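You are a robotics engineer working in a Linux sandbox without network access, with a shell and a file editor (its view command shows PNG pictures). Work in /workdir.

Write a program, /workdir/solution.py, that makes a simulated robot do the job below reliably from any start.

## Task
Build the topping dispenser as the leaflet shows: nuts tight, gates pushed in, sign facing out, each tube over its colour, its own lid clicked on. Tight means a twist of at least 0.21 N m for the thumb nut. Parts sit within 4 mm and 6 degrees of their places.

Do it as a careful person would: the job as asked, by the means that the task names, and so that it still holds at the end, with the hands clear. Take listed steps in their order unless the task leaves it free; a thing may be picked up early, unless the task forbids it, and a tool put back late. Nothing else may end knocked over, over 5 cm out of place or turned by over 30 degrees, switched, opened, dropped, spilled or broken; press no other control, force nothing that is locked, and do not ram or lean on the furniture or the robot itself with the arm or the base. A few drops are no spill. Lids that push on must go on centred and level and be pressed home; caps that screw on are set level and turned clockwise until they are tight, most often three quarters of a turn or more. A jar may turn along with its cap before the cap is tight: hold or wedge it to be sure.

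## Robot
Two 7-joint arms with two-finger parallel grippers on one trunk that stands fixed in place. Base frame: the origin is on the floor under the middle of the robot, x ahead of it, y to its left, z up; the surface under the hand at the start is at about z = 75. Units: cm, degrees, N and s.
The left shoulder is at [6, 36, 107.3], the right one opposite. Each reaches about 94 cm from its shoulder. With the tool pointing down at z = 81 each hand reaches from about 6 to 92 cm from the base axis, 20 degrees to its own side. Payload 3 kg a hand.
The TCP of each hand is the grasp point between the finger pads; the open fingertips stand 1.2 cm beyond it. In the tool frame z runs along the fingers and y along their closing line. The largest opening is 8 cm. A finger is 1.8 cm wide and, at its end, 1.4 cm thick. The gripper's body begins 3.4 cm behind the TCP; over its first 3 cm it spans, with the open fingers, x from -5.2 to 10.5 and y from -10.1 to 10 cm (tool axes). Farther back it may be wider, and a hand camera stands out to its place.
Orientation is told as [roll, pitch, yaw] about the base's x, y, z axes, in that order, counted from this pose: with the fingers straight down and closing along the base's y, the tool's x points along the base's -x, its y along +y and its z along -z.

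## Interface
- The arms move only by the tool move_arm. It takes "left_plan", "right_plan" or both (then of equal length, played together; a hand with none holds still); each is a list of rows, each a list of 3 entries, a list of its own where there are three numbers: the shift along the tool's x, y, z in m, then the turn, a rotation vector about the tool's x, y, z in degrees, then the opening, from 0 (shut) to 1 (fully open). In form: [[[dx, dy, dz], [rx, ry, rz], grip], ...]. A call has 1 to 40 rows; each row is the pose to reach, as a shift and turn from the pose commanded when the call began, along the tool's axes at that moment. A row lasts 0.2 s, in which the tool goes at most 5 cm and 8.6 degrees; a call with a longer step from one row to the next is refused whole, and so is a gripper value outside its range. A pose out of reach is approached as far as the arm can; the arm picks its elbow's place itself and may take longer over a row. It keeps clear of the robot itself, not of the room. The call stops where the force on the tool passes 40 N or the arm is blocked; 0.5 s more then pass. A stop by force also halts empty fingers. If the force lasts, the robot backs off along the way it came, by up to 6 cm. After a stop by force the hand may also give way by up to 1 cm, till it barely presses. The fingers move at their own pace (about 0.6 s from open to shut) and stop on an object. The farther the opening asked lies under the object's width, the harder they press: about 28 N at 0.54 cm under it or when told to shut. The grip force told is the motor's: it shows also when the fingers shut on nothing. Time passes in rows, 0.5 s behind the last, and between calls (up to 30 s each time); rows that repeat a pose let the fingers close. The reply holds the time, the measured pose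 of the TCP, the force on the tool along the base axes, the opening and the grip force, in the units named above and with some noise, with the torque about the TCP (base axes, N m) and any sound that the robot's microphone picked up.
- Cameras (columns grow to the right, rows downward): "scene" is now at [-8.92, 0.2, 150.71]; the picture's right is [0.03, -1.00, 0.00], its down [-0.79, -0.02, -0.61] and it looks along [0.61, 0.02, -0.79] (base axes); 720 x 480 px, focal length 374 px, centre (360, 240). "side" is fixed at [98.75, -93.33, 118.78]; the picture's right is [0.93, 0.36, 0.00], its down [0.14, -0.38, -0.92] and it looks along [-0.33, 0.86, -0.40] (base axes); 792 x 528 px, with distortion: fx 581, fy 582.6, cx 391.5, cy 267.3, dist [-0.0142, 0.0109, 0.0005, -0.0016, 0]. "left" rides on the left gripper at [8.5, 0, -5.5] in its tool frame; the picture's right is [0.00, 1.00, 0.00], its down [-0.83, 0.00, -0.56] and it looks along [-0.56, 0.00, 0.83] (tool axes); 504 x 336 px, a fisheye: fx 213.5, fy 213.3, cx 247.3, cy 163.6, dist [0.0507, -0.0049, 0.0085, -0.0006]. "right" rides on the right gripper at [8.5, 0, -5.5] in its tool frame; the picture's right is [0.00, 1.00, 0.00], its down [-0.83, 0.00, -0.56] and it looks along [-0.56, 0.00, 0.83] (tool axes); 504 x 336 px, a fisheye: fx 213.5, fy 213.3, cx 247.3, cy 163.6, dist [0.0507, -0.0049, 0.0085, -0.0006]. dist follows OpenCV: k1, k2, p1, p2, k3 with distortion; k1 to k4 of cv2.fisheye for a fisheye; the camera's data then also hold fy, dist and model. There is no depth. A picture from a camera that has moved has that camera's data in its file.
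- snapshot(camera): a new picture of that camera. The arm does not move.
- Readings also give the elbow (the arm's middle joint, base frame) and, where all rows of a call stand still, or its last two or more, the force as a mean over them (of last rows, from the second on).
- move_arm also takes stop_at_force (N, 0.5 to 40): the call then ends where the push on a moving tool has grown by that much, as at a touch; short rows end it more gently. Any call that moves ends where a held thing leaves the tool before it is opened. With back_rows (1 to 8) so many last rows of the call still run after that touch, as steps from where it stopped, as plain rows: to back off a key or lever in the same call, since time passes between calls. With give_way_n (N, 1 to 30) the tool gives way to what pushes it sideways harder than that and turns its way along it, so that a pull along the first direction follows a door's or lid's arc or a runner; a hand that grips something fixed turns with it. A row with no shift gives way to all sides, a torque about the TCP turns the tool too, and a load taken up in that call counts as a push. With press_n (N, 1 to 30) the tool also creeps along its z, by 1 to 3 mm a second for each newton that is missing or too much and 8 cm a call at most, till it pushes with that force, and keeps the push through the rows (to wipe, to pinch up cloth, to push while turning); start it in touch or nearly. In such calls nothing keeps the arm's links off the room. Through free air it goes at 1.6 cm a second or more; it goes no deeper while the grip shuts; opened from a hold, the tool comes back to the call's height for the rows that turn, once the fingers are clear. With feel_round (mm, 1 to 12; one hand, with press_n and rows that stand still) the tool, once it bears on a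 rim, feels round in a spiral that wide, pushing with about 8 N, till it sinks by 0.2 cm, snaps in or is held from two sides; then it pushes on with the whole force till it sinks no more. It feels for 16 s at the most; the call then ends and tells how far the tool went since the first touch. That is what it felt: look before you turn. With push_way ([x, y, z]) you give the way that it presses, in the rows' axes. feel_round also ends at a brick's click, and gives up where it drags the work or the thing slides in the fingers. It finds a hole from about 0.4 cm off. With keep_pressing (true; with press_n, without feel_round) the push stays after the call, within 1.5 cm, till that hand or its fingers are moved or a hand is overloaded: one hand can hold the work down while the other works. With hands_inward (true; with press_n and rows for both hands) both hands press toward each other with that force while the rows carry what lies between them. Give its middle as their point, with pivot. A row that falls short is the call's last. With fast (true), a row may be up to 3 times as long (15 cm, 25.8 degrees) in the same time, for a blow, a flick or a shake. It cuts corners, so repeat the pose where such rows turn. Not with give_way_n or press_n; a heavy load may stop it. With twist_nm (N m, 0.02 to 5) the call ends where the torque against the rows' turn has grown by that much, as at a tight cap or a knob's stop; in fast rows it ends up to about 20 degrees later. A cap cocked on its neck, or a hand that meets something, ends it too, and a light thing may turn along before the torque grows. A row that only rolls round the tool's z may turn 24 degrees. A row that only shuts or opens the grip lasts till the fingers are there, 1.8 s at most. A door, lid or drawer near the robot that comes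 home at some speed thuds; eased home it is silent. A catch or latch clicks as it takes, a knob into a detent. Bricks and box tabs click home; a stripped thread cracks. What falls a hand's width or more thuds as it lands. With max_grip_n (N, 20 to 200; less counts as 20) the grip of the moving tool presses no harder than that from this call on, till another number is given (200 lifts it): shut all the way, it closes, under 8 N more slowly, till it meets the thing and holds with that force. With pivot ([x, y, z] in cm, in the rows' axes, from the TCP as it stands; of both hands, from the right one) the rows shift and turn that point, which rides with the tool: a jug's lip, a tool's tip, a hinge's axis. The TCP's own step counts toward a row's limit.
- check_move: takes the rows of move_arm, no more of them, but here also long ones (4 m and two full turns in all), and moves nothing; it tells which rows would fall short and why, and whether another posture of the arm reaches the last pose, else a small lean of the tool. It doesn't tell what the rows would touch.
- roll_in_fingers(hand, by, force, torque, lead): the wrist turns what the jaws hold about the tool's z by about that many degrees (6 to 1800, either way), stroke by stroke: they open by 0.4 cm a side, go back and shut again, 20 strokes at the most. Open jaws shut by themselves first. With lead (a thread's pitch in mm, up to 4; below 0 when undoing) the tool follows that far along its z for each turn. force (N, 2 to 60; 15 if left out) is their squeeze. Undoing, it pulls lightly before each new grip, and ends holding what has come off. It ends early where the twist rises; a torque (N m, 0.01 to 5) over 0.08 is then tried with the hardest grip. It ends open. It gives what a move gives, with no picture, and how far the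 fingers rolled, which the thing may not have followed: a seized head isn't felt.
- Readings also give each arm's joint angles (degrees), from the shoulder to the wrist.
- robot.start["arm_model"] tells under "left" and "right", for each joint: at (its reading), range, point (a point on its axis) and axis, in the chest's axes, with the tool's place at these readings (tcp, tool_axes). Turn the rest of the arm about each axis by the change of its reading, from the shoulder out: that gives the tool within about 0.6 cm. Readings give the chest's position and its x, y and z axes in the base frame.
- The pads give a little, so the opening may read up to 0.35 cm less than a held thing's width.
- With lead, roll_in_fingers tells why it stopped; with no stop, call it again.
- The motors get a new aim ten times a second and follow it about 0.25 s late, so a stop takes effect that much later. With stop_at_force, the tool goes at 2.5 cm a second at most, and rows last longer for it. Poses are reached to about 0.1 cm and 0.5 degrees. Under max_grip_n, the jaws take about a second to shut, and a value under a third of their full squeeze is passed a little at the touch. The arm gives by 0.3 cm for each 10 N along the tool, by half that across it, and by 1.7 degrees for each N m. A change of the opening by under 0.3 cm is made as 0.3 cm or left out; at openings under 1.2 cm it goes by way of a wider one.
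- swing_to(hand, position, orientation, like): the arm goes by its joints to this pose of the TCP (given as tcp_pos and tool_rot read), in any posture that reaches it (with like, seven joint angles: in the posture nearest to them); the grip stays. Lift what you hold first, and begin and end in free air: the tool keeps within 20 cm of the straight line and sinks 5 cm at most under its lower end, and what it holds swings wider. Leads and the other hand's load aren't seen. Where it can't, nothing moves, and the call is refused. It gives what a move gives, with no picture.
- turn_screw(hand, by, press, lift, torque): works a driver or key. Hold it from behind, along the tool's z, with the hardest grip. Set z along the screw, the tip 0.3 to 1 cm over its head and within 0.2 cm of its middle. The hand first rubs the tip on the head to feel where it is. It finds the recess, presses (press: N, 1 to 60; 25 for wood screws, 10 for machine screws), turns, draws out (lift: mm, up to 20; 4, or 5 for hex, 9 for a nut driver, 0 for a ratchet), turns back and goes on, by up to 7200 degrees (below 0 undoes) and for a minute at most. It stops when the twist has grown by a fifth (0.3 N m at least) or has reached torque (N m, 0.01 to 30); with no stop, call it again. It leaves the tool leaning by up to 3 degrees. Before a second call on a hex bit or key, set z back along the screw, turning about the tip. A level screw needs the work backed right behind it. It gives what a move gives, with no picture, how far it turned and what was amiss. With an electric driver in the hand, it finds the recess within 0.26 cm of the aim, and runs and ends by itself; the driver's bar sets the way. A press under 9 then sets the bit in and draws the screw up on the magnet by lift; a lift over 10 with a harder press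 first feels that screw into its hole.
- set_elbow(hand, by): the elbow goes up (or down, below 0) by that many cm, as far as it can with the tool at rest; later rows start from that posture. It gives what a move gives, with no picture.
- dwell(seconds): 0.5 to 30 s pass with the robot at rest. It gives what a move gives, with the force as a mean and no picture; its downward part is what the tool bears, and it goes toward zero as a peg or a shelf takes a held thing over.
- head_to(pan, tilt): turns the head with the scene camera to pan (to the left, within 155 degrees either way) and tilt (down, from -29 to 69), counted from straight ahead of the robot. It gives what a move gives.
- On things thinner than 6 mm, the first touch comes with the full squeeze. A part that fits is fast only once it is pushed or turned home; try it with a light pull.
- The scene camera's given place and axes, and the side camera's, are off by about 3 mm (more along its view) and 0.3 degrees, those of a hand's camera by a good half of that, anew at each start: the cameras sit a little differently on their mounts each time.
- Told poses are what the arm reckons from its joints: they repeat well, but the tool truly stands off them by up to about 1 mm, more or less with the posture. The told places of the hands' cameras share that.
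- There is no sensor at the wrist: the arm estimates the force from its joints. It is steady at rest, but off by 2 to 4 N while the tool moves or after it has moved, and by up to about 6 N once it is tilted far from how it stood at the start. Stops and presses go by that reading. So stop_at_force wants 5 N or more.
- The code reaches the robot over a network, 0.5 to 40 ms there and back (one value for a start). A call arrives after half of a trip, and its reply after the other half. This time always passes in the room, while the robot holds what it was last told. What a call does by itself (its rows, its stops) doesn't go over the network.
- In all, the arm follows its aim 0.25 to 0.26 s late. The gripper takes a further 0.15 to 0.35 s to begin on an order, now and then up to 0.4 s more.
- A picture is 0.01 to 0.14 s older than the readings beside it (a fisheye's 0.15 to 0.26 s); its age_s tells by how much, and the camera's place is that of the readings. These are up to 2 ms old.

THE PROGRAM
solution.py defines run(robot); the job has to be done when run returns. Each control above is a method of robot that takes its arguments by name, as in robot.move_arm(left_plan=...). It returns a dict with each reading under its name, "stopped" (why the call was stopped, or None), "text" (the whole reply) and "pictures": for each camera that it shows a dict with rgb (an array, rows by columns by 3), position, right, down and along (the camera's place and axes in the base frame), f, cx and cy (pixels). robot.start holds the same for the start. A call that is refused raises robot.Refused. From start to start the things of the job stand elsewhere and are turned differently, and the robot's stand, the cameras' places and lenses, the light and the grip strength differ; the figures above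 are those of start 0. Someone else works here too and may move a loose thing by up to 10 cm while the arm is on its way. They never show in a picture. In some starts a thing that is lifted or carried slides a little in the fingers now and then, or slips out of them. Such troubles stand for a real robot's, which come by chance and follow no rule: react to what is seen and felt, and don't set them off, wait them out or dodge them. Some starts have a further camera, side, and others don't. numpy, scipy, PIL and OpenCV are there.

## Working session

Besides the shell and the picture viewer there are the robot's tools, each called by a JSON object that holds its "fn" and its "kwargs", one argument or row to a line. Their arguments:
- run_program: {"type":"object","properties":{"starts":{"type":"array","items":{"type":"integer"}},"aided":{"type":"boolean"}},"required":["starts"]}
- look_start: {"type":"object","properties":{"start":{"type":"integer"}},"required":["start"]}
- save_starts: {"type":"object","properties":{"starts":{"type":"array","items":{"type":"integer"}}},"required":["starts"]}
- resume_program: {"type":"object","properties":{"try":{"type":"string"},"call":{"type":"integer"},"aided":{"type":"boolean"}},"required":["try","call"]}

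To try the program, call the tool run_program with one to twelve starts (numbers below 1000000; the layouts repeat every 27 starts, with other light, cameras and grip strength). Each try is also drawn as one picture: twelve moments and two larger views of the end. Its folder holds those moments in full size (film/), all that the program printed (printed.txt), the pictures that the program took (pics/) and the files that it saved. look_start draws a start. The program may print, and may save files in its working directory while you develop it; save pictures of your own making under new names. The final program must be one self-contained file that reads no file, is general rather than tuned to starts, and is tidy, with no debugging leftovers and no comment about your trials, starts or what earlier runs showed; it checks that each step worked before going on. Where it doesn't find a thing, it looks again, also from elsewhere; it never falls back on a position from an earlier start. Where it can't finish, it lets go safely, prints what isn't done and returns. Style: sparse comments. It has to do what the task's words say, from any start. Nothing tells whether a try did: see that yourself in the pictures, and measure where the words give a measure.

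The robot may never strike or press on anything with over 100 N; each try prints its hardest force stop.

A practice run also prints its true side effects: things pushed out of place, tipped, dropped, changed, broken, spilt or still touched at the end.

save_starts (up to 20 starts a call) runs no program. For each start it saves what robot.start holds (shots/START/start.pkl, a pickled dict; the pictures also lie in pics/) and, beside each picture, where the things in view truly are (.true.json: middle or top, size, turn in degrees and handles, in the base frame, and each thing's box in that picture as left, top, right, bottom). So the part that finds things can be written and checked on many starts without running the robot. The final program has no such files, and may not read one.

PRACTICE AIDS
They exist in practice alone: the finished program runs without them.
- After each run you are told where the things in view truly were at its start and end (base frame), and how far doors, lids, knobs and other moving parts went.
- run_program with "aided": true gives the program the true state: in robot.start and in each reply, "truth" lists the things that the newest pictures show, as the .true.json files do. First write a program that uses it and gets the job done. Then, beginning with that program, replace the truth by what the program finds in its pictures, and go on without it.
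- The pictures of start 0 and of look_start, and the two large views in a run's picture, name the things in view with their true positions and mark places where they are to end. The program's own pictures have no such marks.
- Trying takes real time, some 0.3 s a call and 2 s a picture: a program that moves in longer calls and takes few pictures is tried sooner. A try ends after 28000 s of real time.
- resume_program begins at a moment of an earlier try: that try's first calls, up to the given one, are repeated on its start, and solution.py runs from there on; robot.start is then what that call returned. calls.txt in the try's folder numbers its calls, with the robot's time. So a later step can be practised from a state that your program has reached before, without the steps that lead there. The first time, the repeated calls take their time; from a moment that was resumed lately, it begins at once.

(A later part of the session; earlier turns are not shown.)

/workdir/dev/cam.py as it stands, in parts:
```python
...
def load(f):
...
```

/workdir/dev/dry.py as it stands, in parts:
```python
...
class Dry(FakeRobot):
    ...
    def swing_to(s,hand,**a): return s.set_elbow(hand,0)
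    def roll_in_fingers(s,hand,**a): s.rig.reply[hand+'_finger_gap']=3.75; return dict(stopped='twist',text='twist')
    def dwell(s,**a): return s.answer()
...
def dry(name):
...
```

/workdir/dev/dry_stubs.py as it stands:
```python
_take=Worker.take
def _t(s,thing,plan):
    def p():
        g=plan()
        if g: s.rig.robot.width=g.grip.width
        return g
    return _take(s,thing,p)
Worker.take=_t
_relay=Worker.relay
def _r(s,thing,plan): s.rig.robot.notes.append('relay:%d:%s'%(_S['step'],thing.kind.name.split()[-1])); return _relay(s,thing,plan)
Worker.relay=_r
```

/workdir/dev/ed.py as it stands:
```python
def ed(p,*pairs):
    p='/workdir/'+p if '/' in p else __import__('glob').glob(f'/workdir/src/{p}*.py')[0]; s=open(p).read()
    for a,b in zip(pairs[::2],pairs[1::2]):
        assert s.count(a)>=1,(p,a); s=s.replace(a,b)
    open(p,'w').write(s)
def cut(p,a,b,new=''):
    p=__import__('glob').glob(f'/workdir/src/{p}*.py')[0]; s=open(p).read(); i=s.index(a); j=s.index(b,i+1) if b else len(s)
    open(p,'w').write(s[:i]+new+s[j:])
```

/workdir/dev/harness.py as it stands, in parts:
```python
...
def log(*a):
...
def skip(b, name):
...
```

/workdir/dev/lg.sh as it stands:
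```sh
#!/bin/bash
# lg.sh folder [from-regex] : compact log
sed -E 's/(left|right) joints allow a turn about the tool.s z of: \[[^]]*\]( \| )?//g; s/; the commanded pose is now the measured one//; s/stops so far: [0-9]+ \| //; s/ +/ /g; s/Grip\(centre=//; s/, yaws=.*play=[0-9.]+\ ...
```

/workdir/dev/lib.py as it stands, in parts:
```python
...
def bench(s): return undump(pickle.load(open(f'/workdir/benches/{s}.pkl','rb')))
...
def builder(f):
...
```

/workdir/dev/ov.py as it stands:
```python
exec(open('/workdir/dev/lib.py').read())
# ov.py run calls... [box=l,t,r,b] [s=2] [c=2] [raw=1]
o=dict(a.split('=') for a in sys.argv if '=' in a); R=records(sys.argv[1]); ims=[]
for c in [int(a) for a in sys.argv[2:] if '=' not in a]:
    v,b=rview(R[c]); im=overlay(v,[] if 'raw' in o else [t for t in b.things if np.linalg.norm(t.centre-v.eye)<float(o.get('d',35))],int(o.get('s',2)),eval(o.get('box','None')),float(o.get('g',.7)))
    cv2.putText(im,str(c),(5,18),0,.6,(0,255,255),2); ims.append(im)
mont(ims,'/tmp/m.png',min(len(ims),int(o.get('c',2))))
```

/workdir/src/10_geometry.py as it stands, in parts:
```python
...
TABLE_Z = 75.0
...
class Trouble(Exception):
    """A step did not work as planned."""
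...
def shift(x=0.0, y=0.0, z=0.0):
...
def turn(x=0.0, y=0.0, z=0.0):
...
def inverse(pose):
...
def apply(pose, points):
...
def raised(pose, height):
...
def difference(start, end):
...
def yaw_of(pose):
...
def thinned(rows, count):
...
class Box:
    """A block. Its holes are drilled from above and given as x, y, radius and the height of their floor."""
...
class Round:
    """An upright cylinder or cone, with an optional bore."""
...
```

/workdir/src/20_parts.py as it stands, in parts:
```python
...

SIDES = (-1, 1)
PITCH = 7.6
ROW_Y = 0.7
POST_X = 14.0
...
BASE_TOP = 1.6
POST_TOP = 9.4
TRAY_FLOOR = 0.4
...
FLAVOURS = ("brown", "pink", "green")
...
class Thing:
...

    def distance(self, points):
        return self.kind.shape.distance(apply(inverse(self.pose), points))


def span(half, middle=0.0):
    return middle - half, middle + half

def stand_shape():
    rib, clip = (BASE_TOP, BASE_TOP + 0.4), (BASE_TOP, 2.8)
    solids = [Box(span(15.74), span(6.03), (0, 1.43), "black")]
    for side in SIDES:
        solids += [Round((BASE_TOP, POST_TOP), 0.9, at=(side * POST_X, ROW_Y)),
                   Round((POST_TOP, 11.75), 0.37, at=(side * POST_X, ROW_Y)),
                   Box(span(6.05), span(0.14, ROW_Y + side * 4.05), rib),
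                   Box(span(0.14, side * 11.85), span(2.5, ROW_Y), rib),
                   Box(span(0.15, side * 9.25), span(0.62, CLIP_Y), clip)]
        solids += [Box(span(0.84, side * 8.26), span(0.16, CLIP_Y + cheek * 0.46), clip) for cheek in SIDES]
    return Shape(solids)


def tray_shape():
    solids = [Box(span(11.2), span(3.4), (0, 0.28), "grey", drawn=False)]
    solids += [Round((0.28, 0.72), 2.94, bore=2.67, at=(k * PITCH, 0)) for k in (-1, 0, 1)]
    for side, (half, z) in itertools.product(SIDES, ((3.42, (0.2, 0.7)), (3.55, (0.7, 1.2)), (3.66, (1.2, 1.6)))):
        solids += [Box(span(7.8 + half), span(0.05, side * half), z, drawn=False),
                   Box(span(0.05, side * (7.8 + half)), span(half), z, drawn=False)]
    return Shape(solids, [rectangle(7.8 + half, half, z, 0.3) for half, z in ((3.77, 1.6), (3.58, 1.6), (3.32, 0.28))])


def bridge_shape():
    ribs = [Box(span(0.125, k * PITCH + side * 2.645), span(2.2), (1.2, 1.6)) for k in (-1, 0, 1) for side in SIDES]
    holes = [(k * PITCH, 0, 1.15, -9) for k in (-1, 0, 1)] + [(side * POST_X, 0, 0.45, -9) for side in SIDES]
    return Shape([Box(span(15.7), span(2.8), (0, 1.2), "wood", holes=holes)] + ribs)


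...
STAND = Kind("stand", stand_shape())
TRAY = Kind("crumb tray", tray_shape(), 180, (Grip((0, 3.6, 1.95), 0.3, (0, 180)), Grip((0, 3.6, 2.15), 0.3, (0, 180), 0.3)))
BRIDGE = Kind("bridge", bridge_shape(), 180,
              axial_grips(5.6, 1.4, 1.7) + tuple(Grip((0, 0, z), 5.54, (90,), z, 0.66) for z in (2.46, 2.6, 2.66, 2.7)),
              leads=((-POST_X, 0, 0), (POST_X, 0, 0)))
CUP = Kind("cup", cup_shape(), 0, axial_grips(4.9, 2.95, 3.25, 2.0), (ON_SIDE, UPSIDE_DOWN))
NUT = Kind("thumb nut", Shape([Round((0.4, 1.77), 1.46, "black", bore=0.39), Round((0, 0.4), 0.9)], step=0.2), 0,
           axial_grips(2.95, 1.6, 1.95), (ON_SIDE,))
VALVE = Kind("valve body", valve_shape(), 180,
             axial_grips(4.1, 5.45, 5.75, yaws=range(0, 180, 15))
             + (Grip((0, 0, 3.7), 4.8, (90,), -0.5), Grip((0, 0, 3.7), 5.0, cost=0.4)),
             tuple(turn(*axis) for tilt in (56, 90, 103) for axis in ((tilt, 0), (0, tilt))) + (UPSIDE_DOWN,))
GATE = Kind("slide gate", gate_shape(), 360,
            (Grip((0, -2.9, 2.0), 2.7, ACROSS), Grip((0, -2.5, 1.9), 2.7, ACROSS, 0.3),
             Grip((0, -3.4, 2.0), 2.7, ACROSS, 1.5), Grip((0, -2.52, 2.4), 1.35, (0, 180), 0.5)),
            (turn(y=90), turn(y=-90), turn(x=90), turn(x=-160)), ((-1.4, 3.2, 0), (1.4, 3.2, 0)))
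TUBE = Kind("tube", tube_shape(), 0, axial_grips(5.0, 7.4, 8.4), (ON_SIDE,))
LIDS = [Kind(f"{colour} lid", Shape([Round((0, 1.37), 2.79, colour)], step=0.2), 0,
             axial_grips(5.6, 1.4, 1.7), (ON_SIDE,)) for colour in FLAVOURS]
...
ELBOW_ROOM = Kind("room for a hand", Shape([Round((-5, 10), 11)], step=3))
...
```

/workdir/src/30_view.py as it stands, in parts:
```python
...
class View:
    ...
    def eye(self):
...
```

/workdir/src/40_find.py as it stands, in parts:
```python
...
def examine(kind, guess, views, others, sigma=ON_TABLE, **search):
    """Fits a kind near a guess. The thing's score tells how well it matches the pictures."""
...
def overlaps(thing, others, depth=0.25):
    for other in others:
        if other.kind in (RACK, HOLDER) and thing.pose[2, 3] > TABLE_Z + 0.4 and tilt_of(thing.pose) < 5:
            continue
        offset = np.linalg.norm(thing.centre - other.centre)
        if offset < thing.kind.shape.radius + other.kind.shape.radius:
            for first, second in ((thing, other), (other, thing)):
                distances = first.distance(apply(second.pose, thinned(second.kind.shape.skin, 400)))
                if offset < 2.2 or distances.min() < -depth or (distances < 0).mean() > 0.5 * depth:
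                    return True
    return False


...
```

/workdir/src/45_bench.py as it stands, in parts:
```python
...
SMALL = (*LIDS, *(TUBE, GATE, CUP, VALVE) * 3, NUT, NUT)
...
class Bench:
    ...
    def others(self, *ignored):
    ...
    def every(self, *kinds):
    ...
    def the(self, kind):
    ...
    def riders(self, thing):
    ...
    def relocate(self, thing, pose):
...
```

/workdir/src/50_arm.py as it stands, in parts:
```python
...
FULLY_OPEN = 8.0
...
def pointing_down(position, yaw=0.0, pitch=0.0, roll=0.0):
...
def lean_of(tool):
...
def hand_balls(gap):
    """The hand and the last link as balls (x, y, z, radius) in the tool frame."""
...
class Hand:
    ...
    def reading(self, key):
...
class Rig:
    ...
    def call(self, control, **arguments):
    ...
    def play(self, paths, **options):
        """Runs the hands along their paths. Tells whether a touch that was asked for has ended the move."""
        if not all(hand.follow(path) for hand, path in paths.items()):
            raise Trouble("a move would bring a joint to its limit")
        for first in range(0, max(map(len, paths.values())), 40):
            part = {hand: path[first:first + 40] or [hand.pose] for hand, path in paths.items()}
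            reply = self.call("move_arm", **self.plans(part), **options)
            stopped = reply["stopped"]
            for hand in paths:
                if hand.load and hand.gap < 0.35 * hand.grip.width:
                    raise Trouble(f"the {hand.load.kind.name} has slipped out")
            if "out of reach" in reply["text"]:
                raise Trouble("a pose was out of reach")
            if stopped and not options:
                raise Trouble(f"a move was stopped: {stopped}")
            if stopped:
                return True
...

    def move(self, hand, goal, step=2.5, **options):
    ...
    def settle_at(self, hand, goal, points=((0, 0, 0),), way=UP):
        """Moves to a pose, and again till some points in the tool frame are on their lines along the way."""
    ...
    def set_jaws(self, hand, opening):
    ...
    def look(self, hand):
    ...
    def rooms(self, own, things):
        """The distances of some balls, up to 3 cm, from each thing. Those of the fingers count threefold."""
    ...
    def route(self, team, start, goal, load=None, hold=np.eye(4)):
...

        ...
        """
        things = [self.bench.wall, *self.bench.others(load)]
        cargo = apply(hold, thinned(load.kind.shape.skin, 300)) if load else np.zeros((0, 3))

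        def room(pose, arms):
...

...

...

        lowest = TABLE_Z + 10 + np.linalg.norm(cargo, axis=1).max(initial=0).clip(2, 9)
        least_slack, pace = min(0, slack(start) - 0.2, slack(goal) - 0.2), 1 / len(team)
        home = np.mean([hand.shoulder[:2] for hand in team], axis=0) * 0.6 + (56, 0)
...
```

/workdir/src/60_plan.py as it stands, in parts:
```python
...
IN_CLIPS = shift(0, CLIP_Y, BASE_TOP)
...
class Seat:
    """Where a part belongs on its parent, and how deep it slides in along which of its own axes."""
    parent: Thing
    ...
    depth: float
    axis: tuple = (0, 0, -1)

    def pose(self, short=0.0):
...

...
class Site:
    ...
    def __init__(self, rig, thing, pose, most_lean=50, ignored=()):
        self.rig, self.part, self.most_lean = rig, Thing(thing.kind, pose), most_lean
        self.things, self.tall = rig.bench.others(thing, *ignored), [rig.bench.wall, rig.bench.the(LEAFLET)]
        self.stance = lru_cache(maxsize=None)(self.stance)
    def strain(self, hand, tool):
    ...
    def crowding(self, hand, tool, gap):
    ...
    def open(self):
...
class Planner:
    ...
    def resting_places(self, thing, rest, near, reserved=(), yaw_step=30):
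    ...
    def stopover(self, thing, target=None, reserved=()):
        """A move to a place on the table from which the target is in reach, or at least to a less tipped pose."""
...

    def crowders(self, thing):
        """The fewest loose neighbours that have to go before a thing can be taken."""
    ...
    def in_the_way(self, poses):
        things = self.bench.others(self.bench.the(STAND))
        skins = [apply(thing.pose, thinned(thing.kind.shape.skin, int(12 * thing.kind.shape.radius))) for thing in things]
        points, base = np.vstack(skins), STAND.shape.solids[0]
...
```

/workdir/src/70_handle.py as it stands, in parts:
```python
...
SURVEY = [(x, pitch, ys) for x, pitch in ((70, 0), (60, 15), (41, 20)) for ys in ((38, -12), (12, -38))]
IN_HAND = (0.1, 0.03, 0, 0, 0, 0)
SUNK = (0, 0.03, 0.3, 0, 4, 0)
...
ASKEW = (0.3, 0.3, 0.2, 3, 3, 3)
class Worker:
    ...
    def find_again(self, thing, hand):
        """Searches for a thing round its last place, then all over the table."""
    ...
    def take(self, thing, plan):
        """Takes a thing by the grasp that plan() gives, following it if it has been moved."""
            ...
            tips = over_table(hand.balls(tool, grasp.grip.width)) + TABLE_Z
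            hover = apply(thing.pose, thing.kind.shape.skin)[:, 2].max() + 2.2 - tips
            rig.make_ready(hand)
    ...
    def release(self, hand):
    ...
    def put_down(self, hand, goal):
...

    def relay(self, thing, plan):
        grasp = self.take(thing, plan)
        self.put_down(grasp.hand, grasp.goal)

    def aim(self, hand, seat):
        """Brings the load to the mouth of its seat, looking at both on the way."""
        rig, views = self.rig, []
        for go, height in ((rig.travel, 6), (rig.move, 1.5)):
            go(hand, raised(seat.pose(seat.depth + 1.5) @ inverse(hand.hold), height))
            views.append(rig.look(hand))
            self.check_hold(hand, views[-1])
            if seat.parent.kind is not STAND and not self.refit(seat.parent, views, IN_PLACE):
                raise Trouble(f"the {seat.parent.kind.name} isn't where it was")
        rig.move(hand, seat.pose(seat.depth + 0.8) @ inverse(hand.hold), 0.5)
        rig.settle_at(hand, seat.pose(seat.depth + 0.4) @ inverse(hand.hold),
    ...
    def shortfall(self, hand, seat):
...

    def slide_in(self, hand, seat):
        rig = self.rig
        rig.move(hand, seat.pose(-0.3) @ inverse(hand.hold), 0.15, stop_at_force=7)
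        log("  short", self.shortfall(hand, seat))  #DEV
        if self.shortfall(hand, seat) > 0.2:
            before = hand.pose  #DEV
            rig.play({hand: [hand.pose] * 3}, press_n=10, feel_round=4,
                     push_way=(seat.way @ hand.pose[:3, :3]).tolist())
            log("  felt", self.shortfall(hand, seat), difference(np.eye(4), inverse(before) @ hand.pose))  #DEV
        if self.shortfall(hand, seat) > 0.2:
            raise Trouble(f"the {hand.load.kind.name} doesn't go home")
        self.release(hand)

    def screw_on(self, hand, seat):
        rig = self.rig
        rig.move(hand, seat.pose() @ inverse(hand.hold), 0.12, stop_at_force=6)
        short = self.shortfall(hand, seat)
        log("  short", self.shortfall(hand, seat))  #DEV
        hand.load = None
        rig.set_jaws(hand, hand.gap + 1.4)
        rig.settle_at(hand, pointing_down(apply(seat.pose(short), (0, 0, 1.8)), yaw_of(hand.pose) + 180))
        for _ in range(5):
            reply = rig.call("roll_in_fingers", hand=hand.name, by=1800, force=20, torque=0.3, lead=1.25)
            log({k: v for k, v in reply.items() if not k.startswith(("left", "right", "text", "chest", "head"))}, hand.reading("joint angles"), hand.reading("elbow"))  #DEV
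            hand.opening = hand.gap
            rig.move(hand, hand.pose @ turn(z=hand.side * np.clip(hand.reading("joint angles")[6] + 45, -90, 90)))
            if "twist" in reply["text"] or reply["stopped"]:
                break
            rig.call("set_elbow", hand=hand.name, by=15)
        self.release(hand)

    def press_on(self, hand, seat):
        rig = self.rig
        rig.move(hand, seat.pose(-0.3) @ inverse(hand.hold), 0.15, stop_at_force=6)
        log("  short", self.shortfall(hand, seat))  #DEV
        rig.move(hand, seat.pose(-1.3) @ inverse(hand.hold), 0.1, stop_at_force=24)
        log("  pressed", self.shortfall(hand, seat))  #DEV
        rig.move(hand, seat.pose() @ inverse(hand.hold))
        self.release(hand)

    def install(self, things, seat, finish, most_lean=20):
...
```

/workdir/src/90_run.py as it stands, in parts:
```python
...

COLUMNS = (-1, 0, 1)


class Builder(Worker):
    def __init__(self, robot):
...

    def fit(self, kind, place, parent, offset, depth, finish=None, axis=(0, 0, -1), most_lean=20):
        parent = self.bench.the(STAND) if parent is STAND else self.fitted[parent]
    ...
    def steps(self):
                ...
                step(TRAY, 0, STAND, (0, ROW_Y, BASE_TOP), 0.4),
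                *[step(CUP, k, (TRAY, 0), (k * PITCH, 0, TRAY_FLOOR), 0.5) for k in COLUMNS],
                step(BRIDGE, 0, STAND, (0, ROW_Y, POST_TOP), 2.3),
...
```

{"fn": "resume_program", "kwargs": {
  "try": "022_start10",
  "call": 164
}}

```text
start 10: the program ran to its end; ended at 794 s after 118 calls; force stops 0; side effects: none; picture: runs/023_start10/film.png
truly, at the start (base frame, cm): dispenser stand middle [63.2, 7.4, 80.9], turned 80.0 degrees; crumb tray middle [82.8, -14.1, 75.8], turned -119.0 degrees; dispenser bridge middle [50.0, 8.4, 75.8], turned 90.0 degrees; topping sign middle [65.3, -22.8, 76.9], turned 98.0 degrees; topping cup middle [59.7, -37.4, 76.6], turned -138.0 degrees; valve body middle [72.6, 47.6, 77.7], turned -49.0 degrees; slide gate middle [80.0, 28.8, 76.3], turned -125.0 degrees; chocolate chip tube middle [49.7, 60.7, 79.6], turned 16.0 degrees; topping cup middle [55.2, -18.7, 76.6], turned 55.0 degrees; valve body middle [57.8, 57.2, 77.7], turned 177.0 degrees; slide gate middle [37.8, 46.6, 76.3], turned -149.0 degrees; sprinkle tube middle [50.0, 31.2, 80.3], turned 90.0 degrees; topping cup middle [52.5, -27.6, 76.6], turned 173.0 degrees; valve body middle [65.1, 48.1, 77.7], turned -3.0 degrees; slide gate middle [82.9, 15.4, 76.3], turned 87.0 degrees; pistachio tube middle [69.7, 33.9, 79.6], turned -69.0 degrees
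truly, at the end (base frame, cm): dispenser stand middle [63.1, 7.4, 80.9], turned 81.0 degrees; crumb tray middle [62.5, 7.6, 77.4], turned -99.0 degrees; dispenser bridge middle [62.4, 7.5, 85.2], turned 81.0 degrees; topping sign middle [65.3, -22.8, 76.9], turned 98.0 degrees; topping cup middle [61.2, 0.2, 78.6], turned -91.0 degrees; valve body middle [61.2, 0.0, 86.1], turned -100.0 degrees; slide gate middle [80.0, 28.8, 76.3], turned -125.0 degrees; chocolate chip tube middle [49.7, 60.7, 79.6], turned 16.0 degrees; topping cup middle [62.5, 7.6, 78.6], turned 60.0 degrees; valve body middle [57.8, 57.3, 77.8], turned 179.0 degrees; slide gate middle [37.8, 46.6, 76.3], turned -149.0 degrees; sprinkle tube middle [50.0, 31.2, 80.3], turned 90.0 degrees; topping cup middle [63.8, 15.1, 78.6], turned 103.0 degrees; valve body middle [62.4, 7.5, 86.1], turned -99.0 degrees; slide gate middle [82.9, 15.4, 76.3], turned 87.0 degrees; pistachio tube middle [69.7, 33.9, 79.6], turned -69.0 degrees
ine 1228, in travel
    self.play({hand: path + [goal]})
    ~~~~~~~~~^^^^^^^^^^^^^^^^^^^^^^^
  File "solution.py", line 1135, in play
    raise Trouble(f"the {hand.load.kind.name} has slipped out")
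<run_path>.Trouble: the valve body has slipped out
```

```bash
cd /workdir && cat > dev/sl.sh <<'EOF'
#!/bin/bash
# short log: drops routine lines
W=${W:-330} /workdir/dev/lg.sh /workdir/runs/$1 "$2" | grep '^\[' | awk '/ take /{t=1} /gripped/{t=0; if(!ENVIRON["G"])next} /refit/{if(t&&$NF>0.4)next} /saf/{if(!/TOUCH|stopped|ound|eard/)next} {print}' | sed -E "s/\{'hand[^}]*\} //; s/, width=[0-9.]+//"
EOF
chmod +x dev/sl.sh; dev/sl.sh 023_start10
```

```text
[164] STEP 6 thumb nut
[164] take thumb nut (77.29 2.32 75.00|0.0) left (0, 0, 1.95) lean 10 1.80
[165] swing_to right [46.03, -36.98, 111.98] F [-.4, -.9, 1.5] gap 6.02 
[177] hold [-.02 0 ] .73 gap 2.91
[179] hold [ 0 -.] .73 gap 2.91
[182] {'saf': 6} left [60.09, -6.31, 88.55] F [.5, -1.9, -.6] gap 2.91 TOUCH
[182] short 1.00
[187] roll_in_fingers left [60.09, -6.38, 88.06] F [-1.0, -1.1, .3] gap 4.54 fingers rolled: 1080.0 | strokes: 7
[187] {'stopped': None, 'clock': 371.5, 'fingers rolled': 1080.0, 'strokes': 7, 'pictures': {}} [ 2.6 46.8 44. 92.5 -38.3 56.3 -191.2] [ 32.8 28.99 124.6 ]
[189] set_elbow left [60.12, -6.33, 88.07] F [1.0, .0, .0] gap 4.54 left hand out of reach, approached as far as the arm can: row 1
[190] roll_in_fingers left [60.08, -6.31, 87.79] F [-1.8, 1.5, .3] gap 4.51 fingers rolled: 990.0 | strokes: 7
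[190] {'stopped': None, 'clock': 441.3, 'fingers rolled': 990.0, 'strokes': 7, 'pictures': {}} [ 1.7 47.3 44.7 93. -38.4 55.6 -191.2] [ 32.98 29.39 124.4 ]
[192] set_elbow left [60.11, -6.3, 87.75] F [-.5, -1.0, -.7] gap 4.51 left hand out of reach, approached as far as the arm can: row 1
[193] roll_in_fingers left [60.07, -6.27, 87.7] F [-.5, -1.5, .3] gap 4.54 fingers rolled: 94.0 | strokes: 4 | stopped: the twist at the wrist rose to the torque asked for
[193] {'stopped': 'the twist at the wrist rose to the torque asked for', 'clock': 472.2, 'fingers rolled': 94.0, 'strokes': 4, 'pictures': {}} [ 28. 37.3 11.6 95. -8.7 48.1 -35.2] [ 27.79 22.51 127.51]
[197] seated [-.01 -.02 -.08 .62 .09 0 ] .67
[197] STEP 7 thumb nut
[197] take thumb nut (85.87 35.41 75.00|0.0) left (0, 0, 1.95) lean 10 1.62
[209] hold [ .18 0 ] .57 SLID [0 0 .13 0 -.04 0 ] .66 SLID [ 0 0 .13 .16 -.02 -.01] .59 gap 2.91
[211] hold [ 0 -.] .75 gap 2.91
[214] {'saf': 6} left [64.97, 21.25, 88.35] F [-2.8, .5, 1.4] gap 2.91 TOUCH
[214] short .67
[219] roll_in_fingers left [64.93, 21.34, 87.74] F [-.6, 1.2, -1.1] gap 4.54 fingers rolled: 1070.0 | strokes: 7
[219] {'stopped': None, 'clock': 575.3, 'fingers rolled': 1070.0, 'strokes': 7, 'pictures': {}} [ -27.5 33.6 43.5 113.7 -32. 44.8 -206.6] [ 28.51 41.31 130.3 ]
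[221] set_elbow left [64.91, 21.31, 87.75] F [-.1, -.6, -.4] gap 4.54 left hand out of reach, approached as far as the arm can: row 1
[222] roll_in_fingers left [64.85, 21.31, 87.51] F [-.3, -.4, .2] gap 4.51 fingers rolled: 990.0 | strokes: 7
[222] {'stopped': None, 'clock': 645.2, 'fingers rolled': 990.0, 'strokes': 7, 'pictures': {}} [ -27.6 34.4 43.9 113. -32.3 46. -207.2] [ 28.82 41.52 130 ]
[224] set_elbow left [64.9, 21.26, 87.49] F [-1.0, .7, 1.4] gap 4.51 left hand out of reach, approached as far as the arm can: row 1
[225] roll_in_fingers left [64.86, 21.59, 87.54] F [-.6, .5, .2] gap 4.56 fingers rolled: 320.0 | strokes: 6 | stopped: the twist at the wrist rose to the torque asked for
[225] {'stopped': 'the twist at the wrist rose to the torque asked for', 'clock': 701.0, 'fingers rolled': 320.0, 'strokes': 6, 'pictures': {}} [ 23.2 25.4 -9.7 114.9 6.9 40.3 63.1] [ 25.79 29.1 132.31]
[229] seated [-.2 .07 -.14 -.32 -.33 0 ] .61
[229] STEP 8 valve body
[229] take valve body (72.52 47.60 75.00|131.0) left (0, 0, 5.45) lean 0 .32
[241] hold [-.04 -.01] .68 gap 4.00
[241] refit bridge (62.37 7.32 84.40|80.5) [-.17 -.14 0 0 0 .59] .58
[243] hold [ 0 -.] .71 gap 4.00
[243] refit bridge (62.37 7.34 84.40|80.5) [0 .03 0 0 0 .02] .58
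[246] {'saf': 7} left [61.15, -.09, 89.03] F [-2.0, 3.5, .9] gap 4.00 TOUCH
[246] short .18
[249] seated [ .11 .12 -.06 -.5 -.8 -.05] .70
[249] STEP 9 valve body
[249] take valve body (65.06 48.15 75.00|177.4) left (0, 0, 5.45) lean 0 .46
[261] hold [-.05 -.03] .66 gap 3.98
[261] refit bridge (62.41 7.57 84.40|81.0) [.04 .23 0 0 0 .43] .57
[263] hold [ .01 -.01] .66 gap 3.98
[263] refit bridge (62.40 7.58 84.40|80.6) [-.01 .01 0 0 0 -.32] .49
[266] short -.02
[269] seated [-.05 -.07 -.01 -.4 .6 .76] .63
[269] STEP 10 valve body
[269] take valve body (57.75 57.28 75.00|176.5) left (0, 0, 5.45) lean 10 1.61
[282] {} left [57.72, 57.23, 90.18] F [-2.4, .2, -2.3] gap .00 stopped in row 3 (left hand): the held thing left the tool
[282] Traceback (most recent call last):
[282] end; cpu 22.36
```

```bash
cd /workdir
python dev/ov.py 023_start10 243 263 box=110,20,390,260 s=3 c=2
```

```text
(no output)
```

View /tmp/m.png

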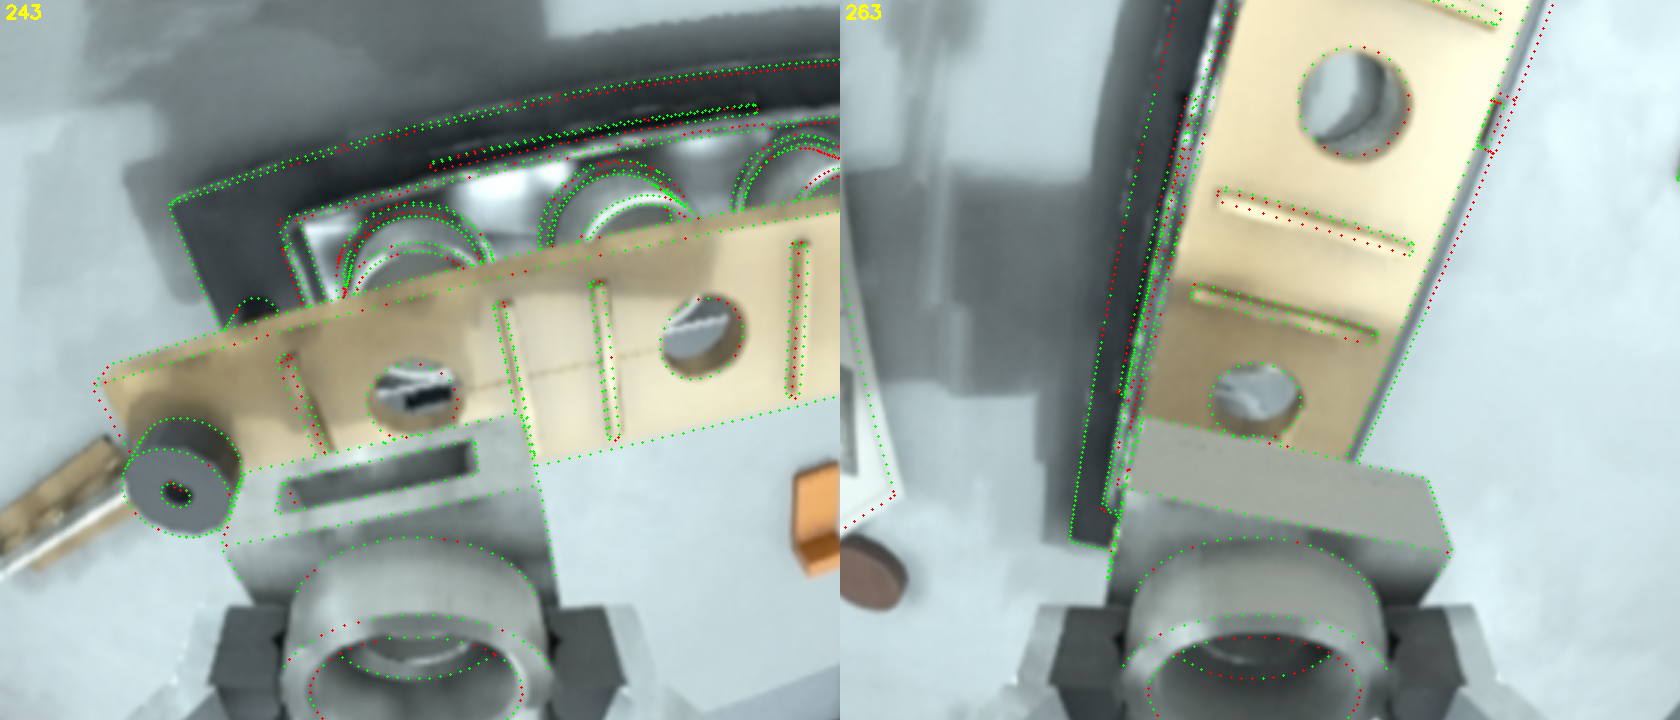

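```bash
cd /workdir && cat > /tmp/e.py <<'EOF'
exec(open('/workdir/dev/ed.py').read())
ed('20','''    ribs = [Box(span(0.125, k * PITCH + side * 2.645), span(2.2), (1.2, 1.6)) for k in (-1, 0, 1) for side in SIDES]''','''    ribs = [Box(span(0.125, k * PITCH + side * 2.645), span(2.2), (1.2, 1.6), drawn=False)
            for k in (-1, 0, 1) for side in SIDES]''','Round((POST_TOP, 11.75)','Round((POST_TOP, 11.65)','for k in (-1, 0, 1)','for k in COLUMNS','SIDES = (-1, 1)\n','SIDES = (-1, 1)\nCOLUMNS = (-1, 0, 1)\n')
ed('90','COLUMNS = (-1, 0, 1)\n\n\n','')
ed('60','''    """Where a part belongs on its parent, and how deep it slides in along which of its own axes."""''','''    """Where a part belongs on its parent, how deep it goes in along which of its axes, and how much of that is stiff."""''','''    axis: tuple = (0, 0, -1)
''','''    stiff: float = 0.0
    axis: tuple = (0, 0, -1)
''')
ed('50','''                if hand.load and hand.gap < 0.35 * hand.grip.width:
                    raise Trouble(f"the {hand.load.kind.name} has slipped out")
''','''                if hand.load and (hand.gap < 0.35 * hand.grip.width or "left the tool" in (stopped or "")):
                    raise Trouble(f"the {hand.load.kind.name} has slipped")
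''',
'''        lowest = TABLE_Z + 10 + np.linalg.norm(cargo, axis=1).max(initial=0).clip(2, 9)
''','''        loose = [thing for thing in things if thing.kind in SMALL and not thing.parent]
        lowest = TABLE_Z + (10 if loose else 1.5) + start[2, 3] - apply(start, cargo)[:, 2].min(initial=start[2, 3] - 2)
''',
'''        things = [self.bench.wall, *self.bench.others(load)]
        cargo = apply(hold, thinned(load.kind.shape.skin, 300)) if load else np.zeros((0, 3))
''','''        carried = [load, *self.bench.riders(load)] if load else []
        things = [self.bench.wall, *self.bench.others(*carried)]
        cargo = np.vstack([np.zeros((0, 3))] + [apply(hold @ inverse(load.pose), thing.surface(300)) for thing in carried])
''')
ed('20','''    def distance(self, points):
        return self.kind.shape.distance(apply(inverse(self.pose), points))
''','''    def distance(self, points):
        return self.kind.shape.distance(apply(inverse(self.pose), points))

    def surface(self, count=10000):
        return apply(self.pose, thinned(self.kind.shape.skin, count))
''')
ed('40','apply(second.pose, thinned(second.kind.shape.skin, 400))','second.surface(400)')
ed('45','apply(thing.pose, thing.kind.shape.skin)','thing.surface()')
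ed('60','apply(thing.pose, thinned(thing.kind.shape.skin, int(12 * thing.kind.shape.radius)))','thing.surface(int(12 * thing.kind.shape.radius))','rig.bench.others(thing, *ignored)','rig.bench.others(thing, *rig.bench.riders(thing), *ignored)')
ed('70','apply(thing.pose, thing.kind.shape.skin)','thing.surface()')
cut('70','    def relay(self','    def aim(self','''    def relay(self, thing, plan):
        grasp = self.take(thing, plan)
        self.put_down(grasp.hand, grasp.goal)

    def clear_away(self, thing, reserved):
        self.make_room(thing, reserved)
        self.relay(thing, lambda: self.planner.stopover(thing, reserved=reserved))

    def make_room(self, thing, reserved=()):
        reserved = [*reserved, Thing(ELBOW_ROOM, shift(*thing.centre))]
        for other in self.planner.crowders(thing):
            self.relay(other, lambda: self.planner.stopover(other, reserved=reserved))

''')
cut('70','    def slide_in(self',None,'''    def slide_in(self, hand, seat):
        """Pushes the load into its seat, feeling round where it catches, and lets go."""
        rig = self.rig
        for _ in range(3):
            self.aim(hand, seat)
            rig.move(hand, seat.pose(-0.3) @ inverse(hand.hold), 0.15, stop_at_force=7)
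            log("  short", self.shortfall(hand, seat))  #DEV
            if self.shortfall(hand, seat) > seat.stiff + 0.2:
                before = hand.pose  #DEV
                rig.play({hand: [hand.pose] * 3}, press_n=10, feel_round=3,
                         push_way=(seat.way @ hand.pose[:3, :3]).tolist())
                log("  felt", self.shortfall(hand, seat), difference(np.eye(4), inverse(before) @ hand.pose))  #DEV
            short = self.shortfall(hand, seat)
            if short < seat.stiff + 0.2:
                return self.release(hand)
            rig.move(hand, shift(*seat.way * (short - seat.depth - 1.5)) @ hand.pose, 0.4)
        raise Trouble(f"the {hand.load.kind.name} doesn't go home")

    def tighten(self, hand, nut):
        rig = self.rig
        tool = pointing_down(apply(nut.pose, (0, 0, 2.65)), yaw_of(hand.pose) + 180)
        hand.opening = 4.6
        rig.move(hand, raised(tool, 2.5), 1)
        rig.settle_at(hand, tool)
        for _ in range(5):
            reply = rig.call("roll_in_fingers", hand=hand.name, by=1800, force=20, torque=NUT_TORQUE, lead=1.25)
            hand.opening = hand.gap
            rig.move(hand, hand.pose @ turn(z=hand.side * np.clip(hand.reading("joint angles")[6] + 45, -90, 90)))
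            if "torque asked for" in (reply["stopped"] or ""):
                return self.release(hand)
            rig.call("set_elbow", hand=hand.name, by=15)
        raise Trouble("the thumb nut doesn't get tight")

    def click(self, hand, lid):
        """Presses a lid home with the shut fingers."""
        rig = self.rig
        tool = pointing_down(apply(lid.pose, (0, 0, 1.4 + 1.2)), yaw_of(hand.pose) + 180)
        rig.set_jaws(hand, 0)
        rig.settle_at(hand, raised(tool, 1.5))
        rig.move(hand, raised(tool, -1.5), 0.1, stop_at_force=30)
        log("  pressed", (hand.pose - tool)[:3, 3])  #DEV
        rig.move(hand, raised(tool, 3), 0.5)
        rig.set_jaws(hand, FULLY_OPEN)

    def install(self, things, seat, fasten=None):
        """Fits the handiest of some like parts and returns it."""
        planner = self.planner

        def target(thing):
            return planner.site(thing, seat.pose(), 20)

        def direct(thing):
            return planner.grasp(planner.site(thing), target(thing))

        grasps = {thing: direct(thing) for thing in things}
        thing = min(things, key=lambda each: grasps[each].cost if grasps[each] else np.inf)
        if not grasps[thing]:
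            self.make_room(thing)
            for _ in range(3):
                if not direct(thing):
                    self.relay(thing, lambda: planner.stopover(thing, target(thing)))
        hand = self.take(thing, lambda: direct(thing)).hand
        self.slide_in(hand, seat)
        thing.pose, thing.parent = seat.pose(), seat.parent
        if fasten:
            fasten(hand, thing)
        seen = examine(thing.kind, thing.pose, [self.rig.look(hand)], self.bench.others(thing), ASKEW, reach=15, starts=100)
        log("  seated", difference(thing.pose, seen.pose), seen.score)  #DEV
        return thing

    def recover(self):
        """Frees the hands after a trouble. What they still hold is put down."""
        rig = self.rig
        for hand in rig.hands:
            thing = hand.load
            if thing and abs(hand.gap - hand.grip.width) < 0.65 * hand.grip.width:
                self.put_down(hand, self.planner.parking(hand))
            else:
                if thing:
                    hand.load = None
                    self.bench.relocate(thing, raised(thing.pose, TABLE_Z - thing.surface()[:, 2].min()))
                    hand.opening = FULLY_OPEN
                    rig.move(hand, raised(hand.pose, max(TABLE_Z + 18 - hand.pose[2, 3], 1)), 1)
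                    self.find_again(thing, hand)
                elif hand.opening == 0:
                    rig.set_jaws(hand, hand.gap + 1)
''')
ed('70','IN_HAND =','NUT_TORQUE = 0.3\nIN_HAND =')
ed('60','''    def crowders(self''','''    def parking(self, hand):
        """A free place on the table for a hand's load as it is held."""
        thing = hand.load
        rests = [np.eye(4), *map(thing.kind.resting, thing.kind.tipped)]
        for rest in sorted(rests, key=lambda rest: lean_of(rest @ inverse(hand.hold))):
            for pose in itertools.islice(self.resting_places(thing, rest, [thing.centre]), 400):
                for symmetry in thing.kind.symmetries:
                    site, tool = self.site(thing, pose @ symmetry), pose @ symmetry @ inverse(hand.hold)
                    if site.strain(hand, tool) < np.inf and site.crowding(hand, raised(tool, 0.3), hand.gap + 1) < 5:
                        return pose @ symmetry
        raise Trouble(f"there is no place to put the {thing.kind.name} down")

    def crowders(self''')
cut('90','    def fit(self, kind',None,'''    def fit(self, kind, place, parent, offset, depth, fasten=None, **options):
        parent = self.bench.the(STAND) if parent is STAND else self.fitted[parent]
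        loose = [thing for thing in self.bench.every(kind)
                 if not thing.parent and thing.flavour in (None, FLAVOURS[place + 1])]
        self.fitted[kind, place] = self.install(loose, Seat(parent, shift(*offset), depth, **options), fasten)

    def steps(self):
        def step(kind, *arguments, **options):
            return kind.name, partial(self.fit, kind, *arguments, **options)

        return [("finding the parts", self.survey),
                step(TRAY, 0, STAND, (0, ROW_Y, BASE_TOP), 0.4),
                *[step(CUP, k, (TRAY, 0), (k * PITCH, 0, TRAY_FLOOR), 0.5) for k in COLUMNS],
                step(BRIDGE, 0, STAND, (0, ROW_Y, POST_TOP), 2.3),
                *[step(NUT, k, (BRIDGE, 0), (k * POST_X, 0, 1.2), 1.1, self.tighten, stiff=1.1) for k in SIDES],
                *[step(VALVE, k, (BRIDGE, 0), (k * PITCH, 0, -1), 2.2) for k in COLUMNS],
                *[step(GATE, k, (VALVE, k), (0, -0.65, 2.72), 5.03, axis=(0, 1, 0)) for k in COLUMNS],
                *[step(TUBE, k, (VALVE, k), (0, 0, 4.04), 1.46) for k in COLUMNS],
                *[step(LIDS[k + 1], k, (TUBE, k), (0, 0, 8.1), 1.1, self.click, stiff=0.6) for k in COLUMNS]]

    def build(self):
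        for name, step in self.steps():
            if skip(self, name): continue  #DEV
            for attempt in range(3):
                try:
                    step()
                    break
                except Trouble as trouble:
                    log("TROUBLE", trouble)  #DEV
                    self.recover()
            else:
                return


def run(robot):
    Builder(robot).build()
''')
ed('dev/dry.py',"stopped='twist',text='twist'","stopped='torque asked for',text=''")
EOF
python /tmp/e.py; python dev/dry.py 023_start10/state_10; python build.py runs/023_start10/state_10.pkl 11
```

```text
023_start10/state_10 FAIL 19 green lid: the left hand has no free way [install _t take travel] calls 177 rows 1239 14s relay:12:gate relay:13:tube 
1937 lines
```

{"fn": "resume_program", "kwargs": {
  "try": "023_start10",
  "call": 269
}}

```text
start 10: the program ran to its end; ended at 912 s after 100 calls; force stops 0; side effects: none; picture: runs/024_start10/film.png
truly, at the start (base frame, cm): dispenser stand middle [63.2, 7.4, 80.9], turned 80.0 degrees; crumb tray middle [82.8, -14.1, 75.8], turned -119.0 degrees; dispenser bridge middle [50.0, 8.4, 75.8], turned 90.0 degrees; topping sign middle [65.3, -22.8, 76.9], turned 98.0 degrees; topping cup middle [59.7, -37.4, 76.6], turned -138.0 degrees; valve body middle [72.6, 47.6, 77.7], turned -49.0 degrees; slide gate middle [80.0, 28.8, 76.3], turned -125.0 degrees; chocolate chip tube middle [49.7, 60.7, 79.6], turned 16.0 degrees; topping cup middle [55.2, -18.7, 76.6], turned 55.0 degrees; valve body middle [57.8, 57.2, 77.7], turned 177.0 degrees; slide gate middle [37.8, 46.6, 76.3], turned -149.0 degrees; sprinkle tube middle [50.0, 31.2, 80.3], turned 90.0 degrees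; topping cup middle [52.5, -27.6, 76.6], turned 173.0 degrees; valve body middle [65.1, 48.1, 77.7], turned -3.0 degrees; slide gate middle [82.9, 15.4, 76.3], turned 87.0 degrees; pistachio tube middle [69.7, 33.9, 79.6], turned -69.0 degrees
truly, at the end (base frame, cm): dispenser stand middle [63.1, 7.4, 80.9], turned 80.0 degrees; crumb tray middle [62.5, 7.6, 77.4], turned -100.0 degrees; dispenser bridge middle [62.5, 7.4, 85.2], turned 80.0 degrees; topping sign middle [65.3, -22.8, 76.9], turned 98.0 degrees; topping cup middle [61.3, 0.1, 78.6], turned -91.0 degrees; valve body middle [72.6, 47.6, 77.7], turned -49.0 degrees; slide gate middle [80.0, 28.8, 76.3], turned -125.0 degrees; chocolate chip tube middle [49.7, 60.7, 79.6], turned 16.0 degrees; topping cup middle [62.6, 7.6, 78.6], turned 60.0 degrees; valve body middle [63.7, 14.9, 86.1], turned -100.0 degrees; slide gate middle [62.0, -0.2, 86.9], turned 81.0 degrees; sprinkle tube middle [50.0, 31.2, 80.3], turned 90.0 degrees; topping cup middle [63.9, 15.1, 78.6], turned 103.0 degrees; valve body middle [65.1, 48.1, 77.7], turned -3.0 degrees; slide gate middle [97.4, 21.0, 76.4], turned 147.0 degrees; pistachio tube middle [69.7, 33.9, 79.6], turned -69.0 degrees
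```

```bash
cd /workdir && dev/sl.sh 024_start10
```

```text
[269] STEP 10 valve body
[269] take valve body (57.75 57.28 75.00|176.5) left (0, 0, 5.45) lean 10 1.61
[283] hold [.03 0 ] .57 gap 4.03
[283] refit bridge (62.40 7.39 84.40|80.2) [ .01 -.2 0 0 0 -.47] .55
[285] hold [0 .] .55 gap 4.03
[285] refit bridge (62.47 7.32 84.40|80.2) [ .07 -.07 0 0 0 .03] .53
[288] {'saf': 7} left [63.84, 14.94, 89.13] F [-1.5, 2.5, -.4] gap 4.03 hardest press of base, trunk or arm so far: 41 N | TOUCH
[288] short .28
[289] {'press_n': 10, 'feel_round': 3, 'push_way': [-.17, .01, .99]} left [63.6, 14.96, 88.89] F [-.7, 3.0, -.3] gap 4.03 the left tool went since the first touch: [-.19, .01, -.22] | hardest press of base, trunk or arm so far: 41 N | stopped in row 3 (left hand): it sank and bears again, or is held from two sides
[289] felt .05 [ .14 .16 .27 .87 -.22 -1.57]
[292] seated [-.05 .13 -.02 -.2 -.81 -.39] .63
[292] STEP 11 slide gate
[292] take slide gate (82.81 15.40 75.00|86.8) left (0, -2.9, 2.0) lean 15 3.86
[303] {} left [81.31, 10.22, 89.06] F [-1.0, .7, .3] gap .00 hardest press of base, trunk or arm so far: 41 N | stopped in row 6 (left hand): the held thing left the tool
[303] TROUBLE the slide gate has slipped
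[313] swing_to left [46.03, 36.96, 112.0] F [-1.0, -1.1, -1.2] gap 7.98 hardest press of base, trunk or arm so far: 41 N | stops so far: 1
[332] found again slide gate [('(97.12 20.68 76.75|107.7 t160.0)', np.float64(0.31688104463826133)), ('(96.83 22.19 76.39|-66.8 t90.0)', np.float64(0.4972703582085436))]
[332] take slide gate (37.80 46.46 75.00|-148.7) left (0, -2.52, 2.4) lean 20 2.95
[345] hold [.02 .01] .69 gap 1.32
[349] take slide gate (36.09 49.92 75.00|180.0) left (0, -3.4, 2.0) lean 10 3.96
[361] hold [ .06 -.01] .65 gap 2.74
[361] refit valve body (61.53 -.02 83.40|80.4) [.35 .15 0 0 0 .16] .22
[363] hold [0 .] .67 gap 2.74
[363] refit valve body (61.56 -.02 83.40|80.4) [ .03 0 0 0 0 .02] .25
[366] short -.24
[369] seated [-.2 .05 -.46 .25 -1.52 .84] .45
[369] end; cpu 13.37
```

```bash
cd /workdir
cat > /tmp/t5.py <<'EOF'
exec(open('/workdir/dev/lib.py').read())
B=builder('023_start10/state_10'); rig=B.rig; S=np.eye(4)
T=[Thing(STAND,S),Thing(TRAY,shift(0,ROW_Y,BASE_TOP)),Thing(BRIDGE,shift(0,ROW_Y,POST_TOP))]+[Thing(NUT,shift(k*14,ROW_Y,10.6)) for k in SIDES]
for k in COLUMNS:
    x=k*PITCH; T+=[Thing(CUP,shift(x,.7,2)),Thing(VALVE,shift(x,.7,8.4)),Thing(GATE,shift(x,.05,11.12)),Thing(TUBE,shift(x,.7,12.44)),Thing(LIDS[0],shift(x,.7,20.54))]
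def test(yaw,lean,y,z,roll=0):
    # contact point of the inner finger's outer face at (9,y,z)
    R=pointing_down((0,0,0),90+yaw,-lean,roll); c=np.array([0,5.35,0]); c*=-np.sign((R[:3,:3]@c)[0])
    tool=IN_CLIPS@shift(*np.array((9,y,z))-R[:3,:3]@c)@R
    own=hand_balls(8.).copy(); own[:,:3]=apply(tool,own[:,:3]); out={}
    for h in (0,1,2,3,4,6,8,10,12,15):
        for t,r in zip(T,rig.rooms(own+(0,0,h,0),T)): out[t.kind.name]=min(out.get(t.kind.name,3),r)
    return {k:round(float(v),2) for k,v in out.items() if v<1.2}
for yaw in(0,-8,8):
  for lean in (16,20,24,28):
    for y in(-.3,-.7): print(yaw,lean,y,test(yaw,lean,y,2.75))
EOF
python /tmp/t5.py
```

```text
0 16 -0.3 {'stand': 0.78, 'bridge': -0.6, 'thumb nut': 0.37, 'slide gate': 0.5, 'tube': 0.05, 'brown lid': -0.26}
0 16 -0.7 {'stand': 0.98, 'bridge': -0.57, 'thumb nut': 0.77, 'slide gate': 0.9, 'tube': 0.41, 'brown lid': 0.1}
0 20 -0.3 {'stand': 0.49, 'bridge': -0.59, 'thumb nut': 0.75, 'slide gate': 0.9, 'tube': 0.89, 'brown lid': 0.58}
0 20 -0.7 {'stand': 0.85, 'bridge': -0.19, 'thumb nut': 1.15, 'brown lid': 0.94}
0 24 -0.3 {'stand': 0.27, 'bridge': -0.19, 'thumb nut': 1.15, 'slide gate': 1.18}
0 24 -0.7 {'stand': 0.81, 'bridge': 0.21}
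0 28 -0.3 {'stand': 0.2, 'bridge': 0.22}
0 28 -0.7 {'stand': 0.84, 'bridge': 0.62}
-8 16 -0.3 {'stand': 0.75, 'bridge': -0.4, 'thumb nut': 1.02, 'slide gate': 0.14, 'tube': 0.27, 'brown lid': -0.04}
-8 16 -0.7 {'stand': 0.97, 'bridge': 0.0, 'slide gate': 0.54, 'tube': 0.62, 'brown lid': 0.31}
-8 20 -0.3 {'stand': 0.46, 'bridge': -0.02, 'slide gate': 0.54, 'tube': 1.04, 'brown lid': 0.73}
-8 20 -0.7 {'stand': 0.85, 'bridge': 0.38, 'slide gate': 0.94, 'brown lid': 1.1}
-8 24 -0.3 {'stand': 0.26, 'bridge': 0.37, 'slide gate': 0.82}
-8 24 -0.7 {'stand': 0.81, 'bridge': 0.77}
-8 28 -0.3 {'stand': 0.2, 'bridge': 0.78, 'slide gate': 1.1}
-8 28 -0.7 {'stand': 0.84, 'bridge': 1.18}
8 16 -0.3 {'stand': 0.26, 'bridge': -0.6, 'thumb nut': -0.38, 'slide gate': 0.5, 'tube': -0.21, 'brown lid': -0.52}
8 16 -0.7 {'stand': 0.62, 'bridge': -0.6, 'thumb nut': 0.01, 'slide gate': 0.88, 'tube': 0.06, 'brown lid': -0.25}
8 20 -0.3 {'stand': 0.44, 'bridge': -0.85, 'thumb nut': -0.0, 'slide gate': 0.89, 'tube': 0.54, 'brown lid': 0.23}
8 20 -0.7 {'stand': 0.81, 'bridge': -0.85, 'thumb nut': 0.39, 'tube': 0.83, 'brown lid': 0.52}
8 24 -0.3 {'stand': 0.27, 'bridge': -0.73, 'thumb nut': 0.4, 'slide gate': 1.18, 'brown lid': 1.04}
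8 24 -0.7 {'stand': 0.81, 'bridge': -0.63, 'thumb nut': 0.79}
8 28 -0.3 {'stand': 0.2, 'bridge': -0.54, 'thumb nut': 0.81}
8 28 -0.7 {'stand': 0.79, 'bridge': -0.31}
```

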